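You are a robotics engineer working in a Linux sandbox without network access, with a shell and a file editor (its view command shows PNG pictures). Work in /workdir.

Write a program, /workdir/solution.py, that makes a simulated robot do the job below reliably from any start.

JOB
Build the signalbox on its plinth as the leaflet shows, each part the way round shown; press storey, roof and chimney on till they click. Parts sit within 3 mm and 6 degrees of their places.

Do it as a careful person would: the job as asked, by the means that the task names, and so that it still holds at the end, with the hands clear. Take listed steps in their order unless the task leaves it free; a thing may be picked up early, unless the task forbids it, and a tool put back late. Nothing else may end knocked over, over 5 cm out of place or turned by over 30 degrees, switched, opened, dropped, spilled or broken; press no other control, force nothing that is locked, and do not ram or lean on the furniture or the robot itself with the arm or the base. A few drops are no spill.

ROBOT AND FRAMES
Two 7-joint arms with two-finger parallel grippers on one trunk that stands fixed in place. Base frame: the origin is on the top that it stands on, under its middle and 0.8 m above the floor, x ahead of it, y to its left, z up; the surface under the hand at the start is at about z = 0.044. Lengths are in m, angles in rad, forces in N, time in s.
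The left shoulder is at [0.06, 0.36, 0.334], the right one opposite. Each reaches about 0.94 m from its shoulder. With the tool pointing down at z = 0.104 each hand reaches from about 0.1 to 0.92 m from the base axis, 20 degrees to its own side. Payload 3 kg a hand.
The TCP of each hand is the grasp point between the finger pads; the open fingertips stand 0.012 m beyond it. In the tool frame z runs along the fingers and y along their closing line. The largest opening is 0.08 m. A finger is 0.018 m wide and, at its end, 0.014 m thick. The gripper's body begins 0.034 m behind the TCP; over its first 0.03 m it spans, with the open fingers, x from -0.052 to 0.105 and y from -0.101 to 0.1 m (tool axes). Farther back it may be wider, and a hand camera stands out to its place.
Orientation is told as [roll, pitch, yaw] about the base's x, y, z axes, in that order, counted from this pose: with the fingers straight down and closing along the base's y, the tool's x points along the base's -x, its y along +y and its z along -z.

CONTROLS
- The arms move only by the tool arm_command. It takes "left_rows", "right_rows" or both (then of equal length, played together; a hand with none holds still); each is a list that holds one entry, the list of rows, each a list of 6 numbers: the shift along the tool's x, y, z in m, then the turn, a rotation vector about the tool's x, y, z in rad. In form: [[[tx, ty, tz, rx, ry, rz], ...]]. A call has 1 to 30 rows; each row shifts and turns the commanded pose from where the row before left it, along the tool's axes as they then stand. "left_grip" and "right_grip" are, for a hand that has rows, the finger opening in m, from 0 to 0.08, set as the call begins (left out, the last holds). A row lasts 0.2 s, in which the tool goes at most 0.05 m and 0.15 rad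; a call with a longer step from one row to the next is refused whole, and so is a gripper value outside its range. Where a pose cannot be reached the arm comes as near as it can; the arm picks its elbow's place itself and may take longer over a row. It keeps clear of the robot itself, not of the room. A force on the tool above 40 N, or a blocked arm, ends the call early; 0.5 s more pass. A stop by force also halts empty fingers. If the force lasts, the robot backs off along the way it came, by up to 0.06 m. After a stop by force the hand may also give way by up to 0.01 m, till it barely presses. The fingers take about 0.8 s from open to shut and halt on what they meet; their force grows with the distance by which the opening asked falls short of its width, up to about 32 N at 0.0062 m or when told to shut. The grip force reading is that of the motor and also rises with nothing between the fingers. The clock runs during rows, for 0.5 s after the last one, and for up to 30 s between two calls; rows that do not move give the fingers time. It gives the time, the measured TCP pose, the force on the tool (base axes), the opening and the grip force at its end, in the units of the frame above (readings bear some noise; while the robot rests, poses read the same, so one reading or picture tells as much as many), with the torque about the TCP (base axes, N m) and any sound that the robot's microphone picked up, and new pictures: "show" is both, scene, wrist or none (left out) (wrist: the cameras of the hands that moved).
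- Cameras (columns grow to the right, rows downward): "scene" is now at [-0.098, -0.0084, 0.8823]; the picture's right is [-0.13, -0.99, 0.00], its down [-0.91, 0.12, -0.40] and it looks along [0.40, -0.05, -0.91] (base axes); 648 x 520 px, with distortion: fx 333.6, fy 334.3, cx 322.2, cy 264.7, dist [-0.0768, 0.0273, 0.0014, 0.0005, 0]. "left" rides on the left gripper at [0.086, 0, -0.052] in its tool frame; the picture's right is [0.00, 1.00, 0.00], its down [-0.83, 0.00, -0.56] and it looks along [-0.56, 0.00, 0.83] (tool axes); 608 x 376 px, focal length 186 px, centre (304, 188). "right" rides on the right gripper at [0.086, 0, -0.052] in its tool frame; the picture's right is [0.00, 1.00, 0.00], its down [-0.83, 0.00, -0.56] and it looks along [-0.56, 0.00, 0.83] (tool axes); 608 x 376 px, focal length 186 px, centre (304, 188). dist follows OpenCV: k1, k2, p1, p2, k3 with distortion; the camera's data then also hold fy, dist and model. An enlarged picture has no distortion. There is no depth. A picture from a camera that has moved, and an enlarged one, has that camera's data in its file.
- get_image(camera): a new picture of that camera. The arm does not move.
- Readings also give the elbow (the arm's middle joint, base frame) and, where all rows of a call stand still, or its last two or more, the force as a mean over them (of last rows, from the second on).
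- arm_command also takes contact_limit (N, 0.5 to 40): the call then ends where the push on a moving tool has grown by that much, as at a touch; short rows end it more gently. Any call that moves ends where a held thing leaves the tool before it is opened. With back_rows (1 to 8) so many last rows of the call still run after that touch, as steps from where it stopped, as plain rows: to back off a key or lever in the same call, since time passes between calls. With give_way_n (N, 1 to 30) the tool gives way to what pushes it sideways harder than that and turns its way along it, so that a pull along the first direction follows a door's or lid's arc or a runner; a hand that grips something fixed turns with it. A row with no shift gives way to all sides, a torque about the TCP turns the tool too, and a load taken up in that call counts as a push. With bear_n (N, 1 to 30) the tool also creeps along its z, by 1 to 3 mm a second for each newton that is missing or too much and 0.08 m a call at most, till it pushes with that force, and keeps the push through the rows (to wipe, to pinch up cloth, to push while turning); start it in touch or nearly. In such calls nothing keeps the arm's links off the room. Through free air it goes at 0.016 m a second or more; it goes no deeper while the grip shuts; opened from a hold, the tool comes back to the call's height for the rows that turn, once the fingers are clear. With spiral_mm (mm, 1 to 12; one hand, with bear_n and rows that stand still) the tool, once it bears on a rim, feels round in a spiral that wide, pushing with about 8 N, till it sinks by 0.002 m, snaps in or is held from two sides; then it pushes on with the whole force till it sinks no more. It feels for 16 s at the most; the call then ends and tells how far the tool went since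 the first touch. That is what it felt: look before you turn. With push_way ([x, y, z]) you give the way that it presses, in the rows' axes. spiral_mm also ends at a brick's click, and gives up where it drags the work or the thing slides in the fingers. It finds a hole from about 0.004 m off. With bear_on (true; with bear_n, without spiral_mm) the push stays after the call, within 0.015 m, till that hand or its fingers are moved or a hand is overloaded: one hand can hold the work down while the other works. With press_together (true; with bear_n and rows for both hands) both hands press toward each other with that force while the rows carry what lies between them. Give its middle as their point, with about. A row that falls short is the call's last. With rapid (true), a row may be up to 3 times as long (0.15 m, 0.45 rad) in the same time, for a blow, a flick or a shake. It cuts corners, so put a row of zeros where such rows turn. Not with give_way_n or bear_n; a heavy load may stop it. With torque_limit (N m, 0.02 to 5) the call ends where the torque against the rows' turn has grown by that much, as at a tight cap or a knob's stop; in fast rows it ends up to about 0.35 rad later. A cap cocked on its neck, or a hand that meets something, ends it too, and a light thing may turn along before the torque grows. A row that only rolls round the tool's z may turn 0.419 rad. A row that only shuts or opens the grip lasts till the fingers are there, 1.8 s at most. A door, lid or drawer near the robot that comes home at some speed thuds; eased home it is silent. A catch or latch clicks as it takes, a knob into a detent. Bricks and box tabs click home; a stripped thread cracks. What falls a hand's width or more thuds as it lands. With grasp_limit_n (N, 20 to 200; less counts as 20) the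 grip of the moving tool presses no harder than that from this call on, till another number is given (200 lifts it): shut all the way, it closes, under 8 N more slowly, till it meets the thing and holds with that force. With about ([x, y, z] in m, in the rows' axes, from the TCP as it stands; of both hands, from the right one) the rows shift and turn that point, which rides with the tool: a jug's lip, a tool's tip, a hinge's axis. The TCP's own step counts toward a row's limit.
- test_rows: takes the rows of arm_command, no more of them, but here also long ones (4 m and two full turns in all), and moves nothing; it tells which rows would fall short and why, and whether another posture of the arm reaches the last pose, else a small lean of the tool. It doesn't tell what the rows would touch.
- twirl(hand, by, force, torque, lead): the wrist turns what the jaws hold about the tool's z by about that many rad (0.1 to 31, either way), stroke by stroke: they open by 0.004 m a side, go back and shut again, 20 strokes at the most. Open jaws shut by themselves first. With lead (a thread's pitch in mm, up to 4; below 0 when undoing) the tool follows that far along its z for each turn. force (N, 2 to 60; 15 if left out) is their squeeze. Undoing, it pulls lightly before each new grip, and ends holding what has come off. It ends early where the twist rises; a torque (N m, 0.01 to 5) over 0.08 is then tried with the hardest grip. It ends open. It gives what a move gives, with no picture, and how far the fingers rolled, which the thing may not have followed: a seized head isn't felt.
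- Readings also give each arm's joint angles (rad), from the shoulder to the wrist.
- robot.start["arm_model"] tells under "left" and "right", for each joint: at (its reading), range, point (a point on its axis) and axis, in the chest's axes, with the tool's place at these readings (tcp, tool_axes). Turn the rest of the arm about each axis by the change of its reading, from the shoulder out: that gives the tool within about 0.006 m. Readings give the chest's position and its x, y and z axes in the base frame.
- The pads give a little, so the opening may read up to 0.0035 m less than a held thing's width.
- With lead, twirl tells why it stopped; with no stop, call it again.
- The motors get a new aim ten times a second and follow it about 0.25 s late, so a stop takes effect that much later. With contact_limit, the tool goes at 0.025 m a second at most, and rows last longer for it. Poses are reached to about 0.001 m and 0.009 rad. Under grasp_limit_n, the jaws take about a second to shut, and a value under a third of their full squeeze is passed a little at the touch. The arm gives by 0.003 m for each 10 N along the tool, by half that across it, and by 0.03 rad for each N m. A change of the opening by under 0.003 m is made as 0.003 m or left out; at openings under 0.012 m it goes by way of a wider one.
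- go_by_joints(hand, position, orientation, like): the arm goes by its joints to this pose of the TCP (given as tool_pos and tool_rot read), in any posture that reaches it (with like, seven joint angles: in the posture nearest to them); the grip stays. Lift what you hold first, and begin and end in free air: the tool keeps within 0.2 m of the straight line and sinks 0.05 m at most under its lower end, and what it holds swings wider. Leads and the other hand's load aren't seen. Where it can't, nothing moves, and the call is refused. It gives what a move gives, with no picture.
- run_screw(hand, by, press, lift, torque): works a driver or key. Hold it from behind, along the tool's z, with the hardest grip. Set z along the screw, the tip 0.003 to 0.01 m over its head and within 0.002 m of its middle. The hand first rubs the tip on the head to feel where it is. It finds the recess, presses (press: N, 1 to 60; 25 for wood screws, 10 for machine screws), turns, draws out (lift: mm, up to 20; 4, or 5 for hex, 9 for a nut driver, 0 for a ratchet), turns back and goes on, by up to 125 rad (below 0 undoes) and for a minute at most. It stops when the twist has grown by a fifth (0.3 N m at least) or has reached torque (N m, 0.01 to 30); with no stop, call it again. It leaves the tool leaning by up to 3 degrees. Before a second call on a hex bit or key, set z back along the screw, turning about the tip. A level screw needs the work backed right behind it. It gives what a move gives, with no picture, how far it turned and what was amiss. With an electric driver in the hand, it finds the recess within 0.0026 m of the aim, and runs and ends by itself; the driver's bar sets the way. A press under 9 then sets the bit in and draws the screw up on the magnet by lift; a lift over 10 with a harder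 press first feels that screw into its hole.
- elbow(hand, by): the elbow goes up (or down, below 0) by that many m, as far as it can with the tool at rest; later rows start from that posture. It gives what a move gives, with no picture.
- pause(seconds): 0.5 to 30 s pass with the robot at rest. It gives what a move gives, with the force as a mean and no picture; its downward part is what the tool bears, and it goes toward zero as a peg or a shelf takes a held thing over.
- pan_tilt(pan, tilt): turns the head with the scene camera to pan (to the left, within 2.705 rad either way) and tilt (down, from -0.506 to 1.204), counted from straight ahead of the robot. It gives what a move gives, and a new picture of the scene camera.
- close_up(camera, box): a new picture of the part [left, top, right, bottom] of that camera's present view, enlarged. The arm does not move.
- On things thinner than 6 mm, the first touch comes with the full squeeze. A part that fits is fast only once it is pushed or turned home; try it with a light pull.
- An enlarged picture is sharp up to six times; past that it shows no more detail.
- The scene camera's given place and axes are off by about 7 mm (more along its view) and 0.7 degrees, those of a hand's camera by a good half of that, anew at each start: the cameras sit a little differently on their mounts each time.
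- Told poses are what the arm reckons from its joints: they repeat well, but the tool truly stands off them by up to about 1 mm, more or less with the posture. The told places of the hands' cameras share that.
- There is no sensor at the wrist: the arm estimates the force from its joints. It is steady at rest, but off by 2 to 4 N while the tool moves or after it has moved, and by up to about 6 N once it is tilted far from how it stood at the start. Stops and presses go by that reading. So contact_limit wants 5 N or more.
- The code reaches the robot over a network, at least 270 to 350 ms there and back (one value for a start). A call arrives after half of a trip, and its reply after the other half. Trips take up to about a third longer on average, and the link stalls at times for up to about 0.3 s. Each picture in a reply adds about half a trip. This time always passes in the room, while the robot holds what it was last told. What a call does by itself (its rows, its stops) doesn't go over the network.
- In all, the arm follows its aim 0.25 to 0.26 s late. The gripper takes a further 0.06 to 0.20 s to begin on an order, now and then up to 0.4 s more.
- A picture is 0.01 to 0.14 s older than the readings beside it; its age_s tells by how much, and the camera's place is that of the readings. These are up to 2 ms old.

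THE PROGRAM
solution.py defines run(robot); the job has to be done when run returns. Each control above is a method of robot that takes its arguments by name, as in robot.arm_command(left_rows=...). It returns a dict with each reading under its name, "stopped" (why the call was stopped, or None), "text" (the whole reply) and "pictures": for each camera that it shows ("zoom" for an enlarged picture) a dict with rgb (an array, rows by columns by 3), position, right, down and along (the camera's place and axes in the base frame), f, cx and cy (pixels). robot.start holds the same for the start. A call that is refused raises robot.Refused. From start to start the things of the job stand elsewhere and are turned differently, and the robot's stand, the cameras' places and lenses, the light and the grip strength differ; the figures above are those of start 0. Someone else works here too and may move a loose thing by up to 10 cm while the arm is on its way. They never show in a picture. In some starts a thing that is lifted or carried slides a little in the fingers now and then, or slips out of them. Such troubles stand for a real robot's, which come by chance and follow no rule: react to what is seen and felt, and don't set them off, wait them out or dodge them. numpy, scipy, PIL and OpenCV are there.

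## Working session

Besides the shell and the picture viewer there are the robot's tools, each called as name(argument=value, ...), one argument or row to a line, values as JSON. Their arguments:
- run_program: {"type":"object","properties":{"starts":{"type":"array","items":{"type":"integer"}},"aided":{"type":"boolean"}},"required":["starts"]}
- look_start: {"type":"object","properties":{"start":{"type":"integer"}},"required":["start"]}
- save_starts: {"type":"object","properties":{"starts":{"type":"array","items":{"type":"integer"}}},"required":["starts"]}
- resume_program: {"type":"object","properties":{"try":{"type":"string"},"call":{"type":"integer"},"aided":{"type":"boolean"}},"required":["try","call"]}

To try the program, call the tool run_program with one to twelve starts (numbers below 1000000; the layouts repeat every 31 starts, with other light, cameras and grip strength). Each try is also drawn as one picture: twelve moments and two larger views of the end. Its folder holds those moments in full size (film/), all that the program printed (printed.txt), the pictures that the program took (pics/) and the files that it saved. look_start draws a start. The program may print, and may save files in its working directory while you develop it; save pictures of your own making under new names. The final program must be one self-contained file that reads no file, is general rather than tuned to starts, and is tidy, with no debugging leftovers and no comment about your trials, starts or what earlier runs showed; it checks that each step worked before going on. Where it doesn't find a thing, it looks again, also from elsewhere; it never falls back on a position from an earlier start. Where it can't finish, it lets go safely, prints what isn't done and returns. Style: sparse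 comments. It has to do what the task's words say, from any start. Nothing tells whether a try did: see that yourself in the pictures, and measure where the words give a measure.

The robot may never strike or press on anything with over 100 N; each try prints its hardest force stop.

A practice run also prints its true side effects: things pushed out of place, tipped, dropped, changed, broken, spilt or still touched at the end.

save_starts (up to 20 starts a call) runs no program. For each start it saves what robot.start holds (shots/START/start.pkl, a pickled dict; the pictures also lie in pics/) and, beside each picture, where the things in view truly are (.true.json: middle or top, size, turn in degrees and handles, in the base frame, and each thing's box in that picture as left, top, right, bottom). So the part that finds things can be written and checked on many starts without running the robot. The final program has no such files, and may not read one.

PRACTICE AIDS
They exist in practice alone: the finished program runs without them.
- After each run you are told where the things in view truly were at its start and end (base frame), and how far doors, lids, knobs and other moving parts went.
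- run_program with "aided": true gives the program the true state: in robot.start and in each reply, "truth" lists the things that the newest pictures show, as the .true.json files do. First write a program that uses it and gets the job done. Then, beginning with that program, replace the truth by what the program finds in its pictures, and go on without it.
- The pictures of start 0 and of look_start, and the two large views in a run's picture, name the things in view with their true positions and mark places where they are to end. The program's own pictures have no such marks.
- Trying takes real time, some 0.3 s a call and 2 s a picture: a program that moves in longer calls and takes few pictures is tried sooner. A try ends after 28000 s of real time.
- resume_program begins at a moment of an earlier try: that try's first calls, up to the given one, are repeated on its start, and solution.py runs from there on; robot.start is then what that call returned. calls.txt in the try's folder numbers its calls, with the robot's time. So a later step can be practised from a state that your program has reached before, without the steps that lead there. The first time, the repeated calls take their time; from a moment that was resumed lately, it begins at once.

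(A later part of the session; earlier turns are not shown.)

```bash
cd /workdir && ls && wc -l src/*.py *.py
```

```text
body.py
build_dev.sh
cal.pkl
cal19.py
calib_dev.py
dev.py
devhead.py
devtail.py
fix19.pkl
lg.py
lib0.py
m19.py
m_plinth.py
mont.py
o0.txt
o1.txt
off.py
pics
runs
shots
solution.py
src
start0
summ.py
t.py
t2.py
t3.py
tp.pkl
v
   190 src/a_geom.py
   197 src/b_arm.py
   323 src/c_vision.py
   172 src/d_motion.py
   142 src/e_parts.py
   151 src/f_bench.py
    28 body.py
    19 cal19.py
    35 calib_dev.py
   140 dev.py
    55 devhead.py
    28 devtail.py
    12 lg.py
    40 lib0.py
    11 m19.py
    26 m_plinth.py
    13 mont.py
    46 off.py
  1185 solution.py
    13 summ.py
    13 t.py
    21 t2.py
    19 t3.py
  2879 total
```

```bash
cd /workdir && cat src/a_geom.py src/b_arm.py
```

```text
import collections
import copy
import itertools

import cv2
import numpy as np
from scipy.spatial import ConvexHull
from scipy.spatial.transform import Rotation

MM = 1e-3
DEG = np.pi / 180
UP = np.array([0.0, 0.0, 1.0])
DOWN = np.diag([-1.0, 1.0, -1.0, 1.0])


# ---------------------------------------------------------------- poses

def unit(v):
    return v / np.maximum(np.linalg.norm(v, axis=-1, keepdims=True), 1e-12)


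def pose(p=(0, 0, 0), turn=(0, 0, 0)):
    T = np.eye(4)
    T[:3, :3] = Rotation.from_rotvec(turn).as_matrix()
    T[:3, 3] = p
    return T


def shift(x=0.0, y=0.0, z=0.0):
    T = np.eye(4)
    T[:3, 3] = x, y, z
    return T


def rot_x(a):
    return pose(turn=(a, 0, 0))


def rot_y(a):
    return pose(turn=(0, a, 0))


def rot_z(a):
    return pose(turn=(0, 0, a))


def inv(T):
    return np.linalg.inv(T)


def apply(T, p):
    return np.asarray(p) @ T[:3, :3].T + T[:3, 3]


def turn_of(T):
    return Rotation.from_matrix(T[..., :3, :3]).as_rotvec()


def gap(A, B):
    return np.linalg.norm(A[:3, 3] - B[:3, 3]), np.linalg.norm(turn_of(inv(A) @ B))


def nudge(T, step):
    """Shift T by step[:3] and turn it about its own origin by step[3:], in outer axes."""
    out = pose(turn=step[3:]) @ T
    out[:3, 3] = T[:3, 3] + step[:3]
    return out


def offset(A, B):
    """The step that nudges A onto B."""
    return np.r_[B[:3, 3] - A[:3, 3], turn_of(B @ inv(A))]


def blend(A, B, s):
    return nudge(A, s * offset(A, B))


def heading(T):
    return np.arctan2(T[1, 0], T[0, 0])


# ---------------------------------------------------------------- shapes

GREEN, BRICK, BLACK, SLATE, CREAM, WOOD, BUSY, PLAIN, STEEL = range(9)


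def block(xs, ys, zs, colour):
    return np.array(list(itertools.product(xs, ys, zs)), float), colour


def rod(x, y, radii, zs, colour, sides=16):
    a = (np.arange(sides) + 0.5) * 2 * np.pi / sides
    rings = [np.c_[x + r * np.cos(a), y + r * np.sin(a), np.full(sides, z)]
             for r, z in zip(np.broadcast_to(radii, 2), zs)]
    return np.vstack(rings), colour


def rim(xs, ys, zs, width, colour):
    (x0, x1), (y0, y1) = xs, ys
    return [block(xs, (y0, y0 + width), zs, colour), block(xs, (y1 - width, y1), zs, colour),
            block((x0, x0 + width), (y0 + width, y1 - width), zs, colour),
            block((x1 - width, x1), (y0 + width, y1 - width), zs, colour)]


def mirrored(pieces, sx=(1, -1), sy=(1, -1)):
    return [(v * (a, b, 1), colour) for a in sx for b in sy for v, colour in pieces]


def sphere(n):
    z, a = 1 - (2 * np.arange(n) + 1) / n, np.arange(n) * np.pi * (3 - np.sqrt(5))
    return np.c_[np.sqrt(1 - z * z) * np.cos(a), np.sqrt(1 - z * z) * np.sin(a), z]


OUTLOOKS = sphere(240)


class Shape:
    """A union of coloured convex pieces (given in mm), with sample points on its edges and faces."""

    def __init__(self, pieces, spacing=3.0):
        random = np.random.default_rng(0)
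        planes, edges, triangles = [], [], []
        for corners, _ in pieces:
            hull = ConvexHull(corners)
            faces = hull.equations
            triangles.append(np.concatenate([corners[hull.simplices] * MM, faces[:, None, :3]], 1))
            faces = faces[[i for i, f in enumerate(faces) if not (np.abs(faces[:i] - f).max(1) < 1e-6).any()]]
            planes.append(faces * (1, 1, 1, MM))
            on = np.abs(corners @ faces[:, :3].T + faces[:, 3]) < 1e-6
            for i, j in zip(*np.nonzero(np.triu(on.astype(int) @ on.T == 2, 1))):
                run = corners[j] - corners[i]
                n = int(np.linalg.norm(run) / spacing + random.random())
                edges += [np.r_[(corners[i] + run * (k + 0.5) / n) * MM, unit(run), faces[on[i] & on[j], :3].ravel()]
                          for k in range(n)]
        self.planes = np.vstack(planes)
        self.first = np.cumsum([0] + [len(p) for p in planes[:-1]])
        self.colours = np.array([colour for _, colour in pieces])
        self.corners = np.vstack([v for v, _ in pieces]) * MM
        self.corners = self.corners[ConvexHull(self.corners).vertices]
        self.centre = (self.corners.min(0) + self.corners.max(0)) / 2
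        self.radius = np.linalg.norm(self.corners - self.centre, axis=1).max()
        edges = random.permutation(np.array(edges))
        self.points, self.runs, self.normal_a, self.normal_b = np.split(edges[self._are_real(edges)], 4, axis=1)
        self.smooth = (self.normal_a * self.normal_b).sum(1) > 0.85
        self._scatter_spots(np.vstack(triangles), random)
        eyes = self.centre + max(0.25, 2 * self.radius) * OUTLOOKS
        self.edge_shows = np.array([self.edges_seen(eye, 400) for eye in eyes])
        self.spot_shows = np.array([self.unhidden(eye, self.spots) for eye in eyes])

    def _scatter_spots(self, triangles, random):
        a, b, c, normals = triangles.transpose(1, 0, 2)
        area = np.linalg.norm(np.cross(b - a, c - a), axis=1)
        k = random.choice(len(area), 4000, p=area / area.sum())
        spots = np.einsum('nk,nkj->nj', random.dirichlet((1, 1, 1), len(k)), triangles[k, :3])
        colour = self.colours[self.piece_at(spots - 0.01 * MM * normals[k])]
        bare = (self.piece_at(spots + 0.05 * MM * normals[k]) < 0) & (colour < PLAIN)
        order = np.argsort(random.random(bare.sum()) * np.sqrt(np.bincount(colour[bare])[colour[bare]]))[:200]
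        self.spots, self.spot_colours = spots[bare][order], colour[bare][order]

    def piece_at(self, p):
        inside = np.maximum.reduceat(p @ self.planes[:, :3].T + self.planes[:, 3], self.first, axis=1) < 0
        return np.where(inside.any(1), len(self.first) - 1 - inside[:, ::-1].argmax(1), -1)

    def _are_real(self, edges):
        """Drop edges that are buried, or are seams in a flat face of one colour."""
        u = edges[:, 6:9]
        v = np.cross(edges[:, 3:6], u)
        ring = np.array([self.piece_at(edges[:, :3] + 0.1 * MM * (np.cos(a) * u + np.sin(a) * v))
                         for a in (np.arange(24) + 0.5) * np.pi / 12])
        filled = (ring >= 0).sum(0)
        colour = self.colours[ring]
        mixed = np.where(ring >= 0, colour, 99).min(0) != np.where(ring >= 0, colour, -1).max(0)
        smooth = (edges[:, 6:9] * edges[:, 9:]).sum(1) > 0.85
        return (filled > 0) & (filled < 24) & ((filled != 12) | mixed | smooth)

    def unhidden(self, eye, points):
        start = (eye @ self.planes[:, :3].T + self.planes[:, 3]).astype(np.float32)
        rate = ((points - eye) @ self.planes[:, :3].T).astype(np.float32)
        rate[rate == 0] = 1e-12
        t = -start / rate
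        enter = np.maximum.reduceat(np.where(rate < 0, t, -np.inf), self.first, axis=1)
        leave = np.minimum.reduceat(np.where(rate > 0, t, np.inf), self.first, axis=1)
        hit = np.where(enter < leave - 1e-5, enter, np.inf).min(1)
        return (1 - hit) * np.linalg.norm(points - eye, axis=1) < 0.3 * MM

    def edges_seen(self, eye, count=None):
        part = slice(count)
        facing_a, facing_b = (((eye - self.points[part]) * n[part]).sum(1) > 0 for n in (self.normal_a, self.normal_b))
        return self.unhidden(eye, self.points[part]) & np.where(self.smooth[part], facing_a != facing_b, facing_a | facing_b)


# ---------------------------------------------------------------- collision boxes

def solid(xs, ys, zs, T=np.eye(4)):
    """An oriented box (given in mm) as one row: centre, axes, half sizes."""
    span = np.array([xs, ys, zs]) * MM
    return np.r_[apply(T, span.mean(1)), T[:3, :3].ravel(), np.abs(span[:, 1] - span[:, 0]) / 2]


def split(boxes):
    return boxes[..., :3], boxes[..., 3:12].reshape(*boxes.shape[:-1], 3, 3), boxes[..., 12:]


def carried(T, boxes):
    c, R, h = split(np.asarray(boxes))
    turn = T[..., None, :3, :3]
    c = (turn @ c[..., None])[..., 0] + T[..., None, :3, 3]
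    return np.concatenate([c, (turn @ R).reshape(*c.shape[:-1], 9), np.broadcast_to(h, c.shape)], -1)


def point_distance(points, boxes):
    c, R, h = split(boxes)
    local = points @ R.transpose(1, 0, 2).reshape(3, -1) - np.einsum('bi,bij->bj', c, R).ravel()
    out = np.abs(local.reshape(*points.shape[:-1], -1, 3)) - h
    return np.sqrt((np.maximum(out, 0) ** 2).sum(-1)) + np.minimum(out.max(-1), 0)


def separation(moving, fixed, enough=0.03):
    """Least separating-axis gap between each set of moving boxes and the fixed boxes."""
    least = np.full(len(moving), enough)
    if not len(fixed):
        return least
    reach = np.linalg.norm(moving[..., 12:], axis=-1)[..., None]
    n, i, j = np.nonzero(point_distance(moving[..., :3], fixed) < reach + enough)
    (ca, Ra, ha), (cb, Rb, hb) = split(moving[n, i]), split(fixed[j])
    R = Ra.transpose(0, 2, 1) @ Rb
    t = ((cb - ca)[:, None] @ Ra)[:, 0]
    A = np.abs(R)
    gaps = [np.abs(t) - ha - (A @ hb[..., None])[..., 0],
            np.abs((t[:, None] @ R)[:, 0]) - hb - (ha[:, None] @ A)[:, 0]]
    p, q = [1, 2, 0], [2, 0, 1]
    for k, u, v in zip(range(3), p, q):
        length = np.sqrt(np.maximum(1 - R[:, k] ** 2, 0))
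        apart = (np.abs(t[:, [v]] * R[:, u] - t[:, [u]] * R[:, v]) - ha[:, [u]] * A[:, v] - ha[:, [v]] * A[:, u]
                 - hb[:, p] * A[:, k][:, q] - hb[:, q] * A[:, k][:, p])
        gaps.append(np.where(length > 0.02, apart / np.maximum(length, 0.02), -1))
    np.minimum.at(least, n, np.hstack(gaps).max(1))
    return least


NOTHING = np.zeros((0, 15))
PALM = np.array([
    solid((-20, 20), (-102, 102), (-108, -34)),
    solid((-53, -20), (-18, 18), (-80, -40)),
    solid((-14, 14), (-15, 15), (-14, 14), shift(0.092, 0, -0.064) @ rot_y(-34 * DEG)),
    solid((-32, 32), (-6, 6), (-6, 6), shift(0.056, 0, -0.084) @ rot_y(-20 * DEG)),
    solid((-45, 45), (-45, 45), (-160, -96)),
    solid((-12, 12), (-104, 104), (-128, -108)),
    solid((-75, -20), (-75, 75), (-150, -108)),
])


def finger_boxes(width):
    w = width / MM / 2
    return np.array([box for s in (1, -1) for box in (
        solid((-9, 9), (s * w, s * (w + 14.5)), (-8, 12)),
        solid((-10, 10), (s * (w + 6), s * (w + 21)), (-18, -8)),
        solid((-10.5, 10.5), (s * (w + 6), s * (w + 27)), (-34, -18)))])


def hand_boxes(width):
    return np.vstack([PALM, finger_boxes(width)])


ROBOT_BOXES = np.array(
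    [solid((-70, 50), (-50, 50), (0, 130)), solid((-25, 25), (-25, 25), (100, 950), rot_y(-9 * DEG))]
    + [box for y in (360, -360) for box in (solid((-100, 135), (y - 95, y + 95), (0, 35)),
                                            solid((-70, 130), (y - 72, y + 72), (0, 150)),
                                            solid((-5, 125), (y - 65, y + 65), (0, 280)))])


# ---------------------------------------------------------------- arm kinematics

def turn_between(axis, u, v):
    return np.arctan2(np.cross(u, v) @ axis, (u * v).sum(-1) - (u @ axis) * (v @ axis))


def two_turns(outer, inner, u, v, side):
    """Angles about two axes at right angles that take u to v, and whether there are any."""
    along_outer, along_inner = v @ outer, u @ inner
    rest = (v * v).sum(-1) - along_outer ** 2 - along_inner ** 2
    between = (np.multiply.outer(along_outer, outer) + np.multiply.outer(along_inner, inner)
               + np.multiply.outer(side * np.sqrt(np.abs(rest)), np.cross(outer, inner)))
    return turn_between(outer, between, v), turn_between(inner, u, between), rest > 0


class Kinematics:
    def __init__(self, model, chest):
        self.zero = np.array(model['at'])
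        self.low, self.high = np.array(model['range']).T
        self.axes = unit(np.array(model['axis']))
        self.points = np.array(model['point']) + chest
        self.tool = np.eye(4)
        self.tool[:3, :3] = Rotation.from_matrix(np.array(model['tool_axes']).T).as_matrix()
        self.tool[:3, 3] = np.array(model['tcp']) + chest
        self.cross = np.array([np.cross(np.eye(3), a) for a in self.axes])
        self._place_balls()

    def _place_balls(self):
        shoulder, _, upper, elbow, wrist = self.points[:5]
        a = self.axes
        fore = a[4] * np.sign(a[4] @ (wrist - elbow))
        balls = [(0, shoulder + s * 0.06 * a[1], 0.072) for s in (1, -1)]
        balls += [(1, shoulder + s * (upper - shoulder), 0.062) for s in (0.35, 0.6, 0.85)]
        balls += [(2, elbow + s * 0.055 * a[3], 0.068) for s in (1, -1)]
        balls += [(4, wrist - back * fore - out * a[5], r) for back, out, r in (
            (0.34, 0, 0.062), (0.28, 0, 0.062), (0.21, 0, 0.06), (0.14, 0.04, 0.05),
            (0.07, 0.07, 0.045), (0, 0.07, 0.058), (0, 0, 0.055))]
        balls += [(5, apply(self.tool, (0, 0, z)), 0.05) for z in (-0.19, -0.25)]
        balls += [(5, (wrist + apply(self.tool, (0, 0, -0.21))) / 2, 0.055)]
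        self.arm_balls = len(balls)
        balls += [(6, apply(self.tool, p), r) for p, r in (
            ((0, 0, -0.135), 0.06), ((0, 0, -0.07), 0.055), ((0, 0.07, -0.075), 0.048),
            ((0, -0.07, -0.075), 0.048), ((0.09, 0, -0.065), 0.028),
            ((0, 0.04, -0.008), 0.03), ((0, -0.04, -0.008), 0.03))]
        self.ball_link, self.ball_at, self.ball_size = (np.array(x) for x in zip(*balls))

    def spin(self, joint, angles):
        t, K = np.asarray(angles)[:, None, None], self.cross[joint]
        return np.eye(3) + np.sin(t) * K + (1 - np.cos(t)) * (K @ K)

    def frames(self, q):
        t = (np.atleast_2d(q) - self.zero)[..., None, None]
        G = np.zeros((len(t), 7, 4, 4))
        G[..., :3, :3] = np.eye(3) + np.sin(t) * self.cross + (1 - np.cos(t)) * (self.cross @ self.cross)
        G[..., :3, 3] = self.points - (G[..., :3, :3] @ self.points[..., None])[..., 0]
        G[..., 3, 3] = 1
        for i in range(1, 7):
            G[:, i] = G[:, i - 1] @ G[:, i]
        return G

    def forward(self, q):
        return self.frames(q)[:, 6] @ self.tool

    def balls(self, q):
        G = self.frames(q)[:, self.ball_link]
        return (G[..., :3, :3] @ self.ball_at[..., None])[..., 0] + G[..., :3, 3]

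    def follow(self, goals, q, steps=6):
        """Postures that the arm comes to when it moves from q to nearby tool poses, and whether it gets there."""
        q = np.array(q, float)
        for k in range(steps + 1):
            G = self.frames(q)
            T = G[:, 6] @ self.tool
            error = np.c_[goals[:, :3, 3] - T[:, :3, 3],
                          0.3 * turn_of(goals[:, :3, :3] @ T[:, :3, :3].transpose(0, 2, 1))]
            if k == steps:
                return q, np.linalg.norm(error, axis=1) < 0.001
            axes = (G[..., :3, :3] @ self.axes[..., None])[..., 0]
            points = (G[..., :3, :3] @ self.points[..., None])[..., 0] + G[..., :3, 3]
            Jt = np.concatenate([np.cross(axes, T[:, None, :3, 3] - points), 0.3 * axes], 2)
            step = (Jt @ np.linalg.solve(Jt.transpose(0, 2, 1) @ Jt + 1e-4 * np.eye(6), error[..., None]))[..., 0]
            q += step / np.maximum(1, np.abs(step).max(1, keepdims=True) / 0.25)
            q = np.clip(q, self.low + 0.03, self.high - 0.03)

    def postures(self, goals, rolls=40):
        """All postures for a batch of tool poses, over a sweep of the last joint: which pose, and joint angles."""
        a, p = self.axes, self.points
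        shoulder, elbow, wrist = p[0], p[3], p[4]
        which = np.repeat(np.arange(len(goals)), rolls)
        t7 = np.tile(np.linspace(self.low[6] + 0.1, self.high[6] - 0.1, rolls), len(goals)) - self.zero[6]
        G = (goals @ inv(self.tool))[which]
        R6 = G[:, :3, :3] @ self.spin(6, -t7)
        to_shoulder = shoulder - (R6 @ (wrist - p[6]) + G[:, :3, :3] @ p[6] + G[:, :3, 3])
        fore, upper = wrist - elbow, shoulder - elbow
        bend = (fore @ fore + upper @ upper - (to_shoulder ** 2).sum(1)) / (2 * np.sqrt((fore @ fore) * (upper @ upper)))
        now = turn_between(a[3], fore, upper)
        t4 = now - np.sign(now) * np.arccos(np.clip(bend, -1, 1))
        R4 = self.spin(3, t4)
        found = []
        for side in (1, -1):
            t5, t6, fits = two_turns(a[4], a[5], (to_shoulder[:, None] @ R6)[:, 0], upper @ R4 - fore, side)
            R3 = R6 @ (R4 @ self.spin(4, t5) @ self.spin(5, t6)).transpose(0, 2, 1)
            for flip in (1, -1):
                t1, t2, _ = two_turns(a[0], a[1], a[2], R3 @ a[2], flip)
                rest = (self.spin(0, t1) @ self.spin(1, t2)).transpose(0, 2, 1) @ R3
                q = self.zero + np.c_[t1, t2, turn_between(a[2], a[1], rest @ a[1]), t4, t5, t6, t7]
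                middle = (self.low + self.high) / 2
                q = (q - middle + np.pi) % (2 * np.pi) + middle - np.pi
                good = fits & (np.abs(bend) < 1) & (self.slack(q) > 0.05) & (np.abs(q[:, 2]) < 2.0)
                found.append(np.c_[which, q][good])
        found = np.vstack(found)
        return found[:, 0].astype(int), found[:, 1:]

    def slack(self, q):
        return np.minimum(q - self.low, self.high - q).min(-1)
```

```bash
cd /workdir && cat src/c_vision.py
```

```text
# ---------------------------------------------------------------- pictures

CAMERA = shift(0.0864, 0, -0.052) @ rot_y(-34.23 * DEG) @ rot_z(np.pi / 2)
FOCAL, FRAME = 186.2, np.array([608, 376])


DOUBT, CW, BT, BS = 0.4, 0.4, 0.005, 0.004


def blur(image, sigma):
    return cv2.GaussianBlur(image, (0, 0), sigma)


def ramp(value, middle, span):
    return np.clip((value - middle) / span, -1, 1)


def box_depths(eye, rays, boxes):
    """How far along each ray the nearest box begins."""
    nearest = np.full(len(rays), np.inf, np.float32)
    for c, R, h in zip(*split(np.asarray(boxes))):
        start, rate = ((eye - c) @ R).astype(np.float32), (R.T @ rays.T).astype(np.float32) + np.float32(1e-9)
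        middle, spread = -start[:, None] / rate, h[:, None].astype(np.float32) / np.abs(rate)
        enter, leave = (middle - spread).max(0), (middle + spread).min(0)
        nearest = np.where((enter < leave) & (enter > 0.012), np.minimum(nearest, enter), nearest)
    return nearest


class View:
    """A picture of a hand's camera. Its screen holds the depth of known things that may hide a part."""

    def __init__(self, picture, arm, hands):
        self.arm, self.hands, self.rgb = arm, hands, picture['rgb']
        self.told = np.eye(4)
        self.told[:3, :3] = Rotation.from_matrix(np.c_[picture['right'], picture['down'], picture['along']]).as_matrix()
        self.told[:3, 3] = picture['position']
        self.f, self.middle = picture['f'], np.array([picture['cx'], picture['cy']]) - 0.5
        self.size = np.array(self.rgb.shape[1::-1])
        self.drift = np.eye(4)
        self.screen = np.full(self.size[::-1] // 4 + 1, np.inf, np.float32)
        self.levels = {}

    @property
    def camera(self):
        return self.drift @ self.told @ self.arm.mount_error

    def behind(self, boxes):
        view = copy.copy(self)
        v, u = np.indices(self.screen.shape).reshape(2, -1) * 4 + 1.5
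        rays = np.c_[(np.c_[u, v] - self.middle) / self.f, np.ones(len(u))] @ self.camera[:3, :3].T
        depth = box_depths(self.camera[:3, 3], rays, np.vstack([self.hands, boxes]))
        view.screen = cv2.erode(np.minimum(depth, 9).reshape(self.screen.shape), np.ones((3, 3))) + 2 * MM
        return view

    def project(self, points):
        p = apply(inv(self.camera), points)
        return p[..., :2] / np.maximum(p[..., 2:], 1e-3) * self.f + self.middle, p[..., 2]

    def shows(self, points):
        uv, depth = self.project(points)
        u, v = np.clip(uv, 0, self.size - 1).astype(int).T // 4
        return (uv > 3).all(1) & (uv < self.size - 4).all(1) & (depth > 0.02) & (depth < self.screen[v, u])

    def tone(self, level=0):
        """Colour values in which steps of brightness and of hue count alike."""
        if ('tone', level) not in self.levels:
            root = np.sqrt(self.shrunk(level) / 255 + 0.01)
            grey = root.mean(2, keepdims=True)
            self.levels['tone', level] = blur(grey + 2 * (root - grey), 0.8)
        return self.levels['tone', level]

    def shrunk(self, level):
        return cv2.resize(self.rgb.astype(np.float32), None, fx=0.5 ** level, fy=0.5 ** level, interpolation=cv2.INTER_AREA)

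    def evidence(self, level):
        """Eight maps of edges by direction, then one map for each colour, all from -127 to 127."""
        if level not in self.levels:
            maps = self._edge_maps(level) + self._colour_maps(level)
            self.levels[level] = (127 * np.array(maps)).astype(np.int8)
        return self.levels[level]

    def _gradients(self, level):
        gx, gy = (cv2.Sobel(self.tone(level), cv2.CV_32F, k, 1 - k) / 8 for k in (1, 0))
        return (gx * gx).mean(2), (gx * gy).mean(2), (gy * gy).mean(2)

    def _edge_maps(self, level):
        xx, xy, yy = self._gradients(level)
        across, strength = 0.5 * np.arctan2(2 * xy, xx - yy), np.sqrt(np.hypot(2 * xy, xx - yy))
        dx, dy = ((1e4 * strength * f(across)).astype(np.int16) for f in (np.cos, np.sin))
        weight = (cv2.Canny(dx, dy, 30, 30, L2gradient=True) > 0) * np.clip((strength - 0.003) / 0.012, 0, 1)
        maps = []
        for k in range(8):
            aligned = np.maximum(-np.cos(2 * across - k * np.pi / 4) - 0.55, 0) / 0.45
            near = np.minimum(3.8 * blur((weight * aligned).astype(np.float32), 1.5), 1)
            maps.append(near - blur(near, 6))
        return maps

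    def _colour_maps(self, level):
        r, g, b = np.log(blur(self.shrunk(level), 0.7) / self.arm.white + 8).transpose(2, 0, 1)
        red, warm, light = r - g, g - b, (r + g + b) / 3
        off_wood = np.abs(red - 0.45 * warm)
        grain = blur(np.abs(light - blur(light, 2.5)), 2)
        dark = 0.5 * (blur(light, 12) + np.log(np.median(self.rgb) + 8)) - light
        return [ramp(0.25 * warm - red, 0.13, 0.09), ramp(red - 0.45 * warm, 0.13, 0.12),
                np.minimum(ramp(dark, 0.4, 0.3), ramp(-off_wood, -0.22, 0.1)),
                np.minimum(ramp(-np.hypot(red, warm + 0.05), -0.17, 0.07), ramp(grain, 0.017, 0.012)),
                0.5 * np.minimum(ramp(-np.abs(warm - 0.24), -0.19, 0.06), ramp(-off_wood, -0.13, 0.07)),
                0.5 * np.minimum(ramp(warm, 0.22, 0.12), ramp(-off_wood, -0.18, 0.08)),
                cv2.resize(self.busy(), light.shape[::-1], interpolation=cv2.INTER_AREA)]

    def busy(self):
        """Where edges of more than one direction lie close together, from -1 to 1."""
        if 'busy' not in self.levels:
            xx, xy, yy = (blur(product, 4) for product in self._gradients(0))
            weaker = np.sqrt(np.maximum(xx + yy - np.hypot(2 * xy, xx - yy), 1e-9) / 2)
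            self.levels['busy'] = ramp(weaker - np.percentile(weaker, 30), BT, BS)
        return self.levels['busy']


def white_of(views):
    """The colour of the commonest near-grey surface."""
    pixels = np.vstack([view.shrunk(2).reshape(-1, 3) for view in views])
    pixels = np.log(pixels[(pixels.min(1) > 50) & (pixels.max(1) < 245)])
    tint = pixels - pixels.mean(1, keepdims=True)
    tint = tint[np.abs(tint).max(1) < 0.2]
    coolness = tint[:, 2] - tint[:, 0]
    return np.exp(np.median(tint[coolness > np.percentile(coolness, 60)], axis=0)).astype(np.float32)


# ---------------------------------------------------------------- matching shapes to pictures

def likeness(shape, poses, views, tolerance, count):
    """How well each pose of the shape agrees with the pictures' edges and colours, from about 0 to 1."""
    edges, spots = shape.points[:min(count, 400)], shape.spots[:count // 2]
    n = len(edges)
    samples = np.c_[np.vstack([edges, spots]), np.ones(n + len(spots))].T.astype(np.float32)
    runs = shape.runs[:n].T.astype(np.float32)
    total, seen = np.zeros((2, len(poses), 2))
    centres = poses[:, :3, :3] @ shape.centre + poses[:, :3, 3]
    for view in views:
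        uv, depth = view.project(centres)
        slack = (shape.radius * view.f / np.maximum(depth, 0.05))[:, None]
        near = np.flatnonzero((depth > 0.03) & (uv > -slack / 2).all(1) & (uv < view.size + slack / 2).all(1))
        if not len(near):
            continue
        level = int(np.clip(np.round(np.log2(tolerance * view.f / np.median(depth[near]) / 2.2)), 0, 3))
        maps, scale = view.evidence(level), 0.5 ** level
        for batch in np.array_split(near, 1 + len(near) * count // 60000):
            M = (inv(view.camera) @ poses[batch])[:, :3].astype(np.float32)
            outlook = ((-(M[:, None, :, 3] @ M[:, :, :3])[:, 0] - shape.centre) @ OUTLOOKS.T).argmax(1)
            x, y, z = (M.transpose(1, 0, 2).reshape(-1, 4) @ samples).reshape(3, len(batch), -1)
            dx, dy, dz = (M[:, :, :3].transpose(1, 0, 2).reshape(-1, 3) @ runs).reshape(3, len(batch), -1)
            x, y = x / z, y / z
            u, v = (np.clip(w * np.float32(view.f) + np.float32(m + 0.5), 0, s - 1)
                    for w, m, s in zip((x, y), view.middle, view.size))
            shown = np.hstack([shape.edge_shows[outlook, :n], shape.spot_shows[outlook, :len(spots)]])
            shown &= (u > 0) & (v > 0) & (u < view.size[0] - 1) & (v < view.size[1] - 1)
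            shown &= z < view.screen[v.astype(np.int32) >> 2, u.astype(np.int32) >> 2]
            kind = np.empty(u.shape, np.int32)
            kind[:, :n] = (np.arctan2(dy - y[:, :n] * dz, dx - x[:, :n] * dz) * np.float32(8 / np.pi) + 8.5).astype(np.int32) & 7
            kind[:, n:] = 8 + shape.spot_colours[:len(spots)]
            value = maps[kind, (v * scale).astype(np.int32), (u * scale).astype(np.int32)] * shown
            total[batch] += np.c_[value[:, :n].sum(1), value[:, n:].sum(1)]
            seen[batch] += np.c_[shown[:, :n].sum(1), shown[:, n:].sum(1)]
    return total / 127 / (seen + (DOUBT * n, DOUBT * len(spots) + 0.1)) @ (1.0, CW)


def jostle(shape, poses, spread, copies, random):
    """Copies of the poses, shifted and turned about the shape's middle at random; the first stays as it is."""
    steps = random.normal(size=(len(poses), copies, 6)) * spread * random.uniform(0.3, 1.3, (len(poses), copies, 1))
    steps *= random.random(steps.shape) < 0.6
    steps[:, 0] = 0
    out = np.repeat(poses[:, None], copies, axis=1)
    centres = out[..., :3, :3] @ shape.centre + out[..., :3, 3]
    out[..., :3, :3] = Rotation.from_rotvec(steps[..., 3:].reshape(-1, 3)).as_matrix().reshape(-1, copies, 3, 3) @ out[..., :3, :3]
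    out[..., :3, 3] = centres + steps[..., :3] - out[..., :3, :3] @ shape.centre
    return out


def distinct(shape, poses, scores, count, apart):
    """Which poses are the best, leaving out any that lies close to a better one."""
    order = np.argsort(-scores)[:60 * count]
    marks = poses[order, :3] @ np.c_[shape.centre + 0.6 * shape.radius * np.eye(3), np.ones(3)].T
    kept = []
    while len(order) and len(kept) < count:
        kept.append(order[0])
        far = np.linalg.norm(marks - marks[0], axis=1).max(1) > apart
        order, marks = order[far], marks[far]
    return kept


def climb(shape, poses, views, tolerances, random, count=120, copies=40, unlikely=lambda poses: 0):
    """Improve each pose by random steps at ever finer tolerance; the best come first."""
    for tolerance in tolerances:
        spread = tolerance * np.repeat([0.8, 1.5 / shape.radius], 3)
        trials = jostle(shape, poses, spread, copies, random)
        flat = trials.reshape(-1, 4, 4)
        scores = (likeness(shape, flat, views, tolerance, count) - unlikely(flat)).reshape(len(poses), copies)
        poses, scores = trials[np.arange(len(poses)), scores.argmax(1)], scores.max(1)
    order = np.argsort(-scores)
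    return poses[order], scores[order]


def edge_offsets(view, points, runs, span):
    """Edges of the picture across each model edge: their offsets in pixels, their weights, and the way across."""
    uv = view.project(points)[0]
    along = unit(view.project(points + 1e-4 * runs)[0] - uv)
    across = np.c_[-along[:, 1], along[:, 0]]
    steps = np.arange(-span - 2, span + 3.0)
    grid = (uv[:, None, None] + steps[:, None, None] * across[:, None, None]
            + np.linspace(-3, 3, 5)[:, None] * along[:, None, None]).reshape(len(uv), -1, 2).astype(np.float32)
    profile = cv2.remap(view.tone(), grid[..., 0], grid[..., 1], cv2.INTER_LINEAR, borderMode=cv2.BORDER_REPLICATE)
    profile = profile.reshape(len(uv), len(steps), 5, 3).mean(2)
    slope = np.linalg.norm(profile[:, 2:] - profile[:, :-2], axis=2)
    a, b, c = slope[:, :-2], slope[:, 1:-1], slope[:, 2:]
    offsets = steps[2:-2] + np.clip(0.5 * (a - c) / np.minimum(a - 2 * b + c, -1e-9), -0.5, 0.5)
    weights = ((b >= a) & (b > c)) * np.clip((b - 0.012) / 0.04, 0, 1) * b / (slope.max(1, keepdims=True) + 1e-6)
    return offsets, weights, across


Fit = collections.namedtuple('Fit', 'pose firmness share seen')


def fit(shape, T, views, spans=(1.5, 1.0, 0.6, 0.5), prior=None):
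    """Pull the shape's edges onto the pictures' edges. The prior is a pose and its firmness (inverse covariance)."""
    home, hold = prior or (T, np.diag([1e3] * 3 + [3.0] * 3))
    firmness, share, seen = hold, 0.0, 0
    for span in spans:
        rows = []
        for view in views:
            eye = view.camera[:3, 3]
            points = apply(T, shape.points)
            shown = view.shows(points) & shape.edges_seen(apply(inv(T), eye))
            if shown.sum() < 4:
                continue
            points = points[shown]
            local = apply(inv(view.camera), points)
            pixels = max(2.0, span * MM * view.f / np.median(local[:, 2]))
            offsets, weights, across = edge_offsets(view, points, shape.runs[shown] @ T[:3, :3].T, int(1.5 * pixels))
            pull = np.c_[across, -(across * local[:, :2]).sum(1) / local[:, 2]] * view.f / local[:, 2:] @ view.camera[:3, :3].T
            rows.append((np.c_[pull, np.cross(points - T[:3, 3], pull)], offsets, weights, pixels / 2.5))
        if not rows:
            break
        step, strayed = np.zeros(6), offset(home, T)
        for width in (1.5, 1.2, 1, 1):
            firmness, push, matched = hold.copy(), -hold @ strayed, []
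            for J, offsets, weights, sigma in rows:
                belief = weights * np.exp(-0.5 * ((offsets - (J @ step)[:, None]) / (width * sigma)) ** 2)
                matched.append(belief.sum(1) / (belief.sum(1) + 0.25))
                aim = (belief * offsets).sum(1) / (belief.sum(1) + 1e-9)
                weighted = J.T * matched[-1] / (2 * sigma) ** 2
                firmness, push = firmness + weighted @ J, push + weighted @ aim
            step = np.linalg.solve(firmness, push)
        T, matched = nudge(T, step), np.concatenate(matched)
        share, seen = (matched > 0.45).mean(), len(matched)
    return Fit(T, firmness, share, seen)


def resting(shape, turn):
    """The shape turned so, with its middle over the origin and its lowest point on it."""
    middle = apply(turn, shape.centre)
    return shift(-middle[0], -middle[1], -apply(turn, shape.corners)[:, 2].min()) @ turn


def sweep(part, rests, places, views, scene, random, count=6):
    """The likeliest poses of a part that rests at one of the places in the scene, with their scores."""
    def unlikely(poses):
        clear = separation(carried(poses, part.body), scene, 0.015)
        return 15 * np.maximum(np.abs(clear) - 0.003, 0) if len(scene) else 0

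    shape = part.shape
    middles = places[:, :3, 3] + (0, 0, 0.015)
    total, seen = np.zeros((2, len(places)))
    for view in views:
        uv, depth = view.project(middles)
        shown = view.shows(middles)
        if shown.any():
            sigma = 0.2 * shape.radius * view.f / np.median(depth[shown])
            u, v = (uv[shown] / 2).astype(int).T
            hue, busy = (blur(np.maximum(view.evidence(1)[8 + k], 0) / np.float32(127), sigma)[v, u] for k in (part.colour, BUSY))
            total[shown] += np.sqrt((hue + 0.02) * busy)
            seen[shown] += 1
    places = places[np.argsort(-total / (seen + 0.5))[:1000]]
    stances = np.array([rot_z(yaw) @ resting(shape, rest) for rest in rests
                        for yaw in np.arange(0, 2 * np.pi / (part.turns if rest[2, 2] > 0.9 else 1), 0.009 / shape.radius)])
    poses = (places[:, None] @ stances).reshape(-1, 4, 4)
    coarse = min(0.005, 0.12 * shape.radius)
    poses = poses[np.argsort(-likeness(shape, poses, views, coarse, 40))[:4000]]
    scores = likeness(shape, poses, views, coarse, 160) - unlikely(poses)
    for kept, tolerances, samples in ((50, [coarse] * 6, 100), (2 * count, [coarse] * 4 + [coarse / 2] * 6, 200)):
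        poses = poses[distinct(shape, poses, scores, kept, 0.3 * shape.radius)]
        poses, scores = climb(shape, poses, views, tolerances, random, samples, 30, unlikely)
    best = distinct(shape, poses, scores, count, 0.3 * shape.radius)
    return poses[best], scores[best]


def calibrate(shape, T, height, views, random):
    """Learn how the cameras sit on their mounts from pictures of a shape that stands level at this height."""
    arms = list({view.arm.name: view.arm for view in views}.values())
    wobble = np.diag(np.repeat([0.4 * MM, 0.08 * DEG], 3) ** 2)
    slack = np.r_[1, 1, 0.3 * MM, 0.03 * DEG, 0.03 * DEG, 1, np.tile(np.repeat([5 * MM, 0.5 * DEG], 3), len(arms))]
    slack = np.diag(slack ** -2.0)
    for tolerances in ([0.008] * 5 + [0.004] * 5 + [0.002] * 5, [0.003] * 3 + [0.0015] * 4, [0.001]):
        rows, shares = [], []
        for view in views:
            found = fit(shape, climb(shape, np.array([T] * 4), [view], tolerances, random, 200)[0][0], [view])
            R, lever = view.camera[:3, :3], apply(inv(view.camera), T[:3, 3])
            mount = -np.block([[R, R @ np.cross(lever, np.eye(3))], [np.zeros((3, 3)), R]])
            J = np.hstack([np.eye(6)] + [mount * (arm is view.arm) for arm in arms])
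            rows.append((J, offset(T, found.pose), inv(inv(found.firmness) + wobble) * found.share ** 2))
            shares.append(found.share)
        now = np.concatenate([offset(shift(z=height) @ rot_z(heading(T)), T)] + [offset(np.eye(4), arm.mount_error) for arm in arms])
        trust = np.ones(len(rows))
        for _ in range(8):
            step = np.linalg.solve(slack + sum(t * J.T @ W @ J for t, (J, _, W) in zip(trust, rows)),
                                   sum(t * J.T @ W @ e for t, (J, e, W) in zip(trust, rows)) - slack @ now)
            trust = np.array([1 / (1 + (e - J @ step) @ W @ (e - J @ step) / 15) for J, e, W in rows])
        T = nudge(T, step[:6])
        for arm, change in zip(arms, step[6:].reshape(-1, 2, 3)):
            arm.mount_error = arm.mount_error @ pose(*change)
    return shift(*T[:3, 3]) @ rot_z(heading(T)), np.array(shares) * (trust > 0.2)
```

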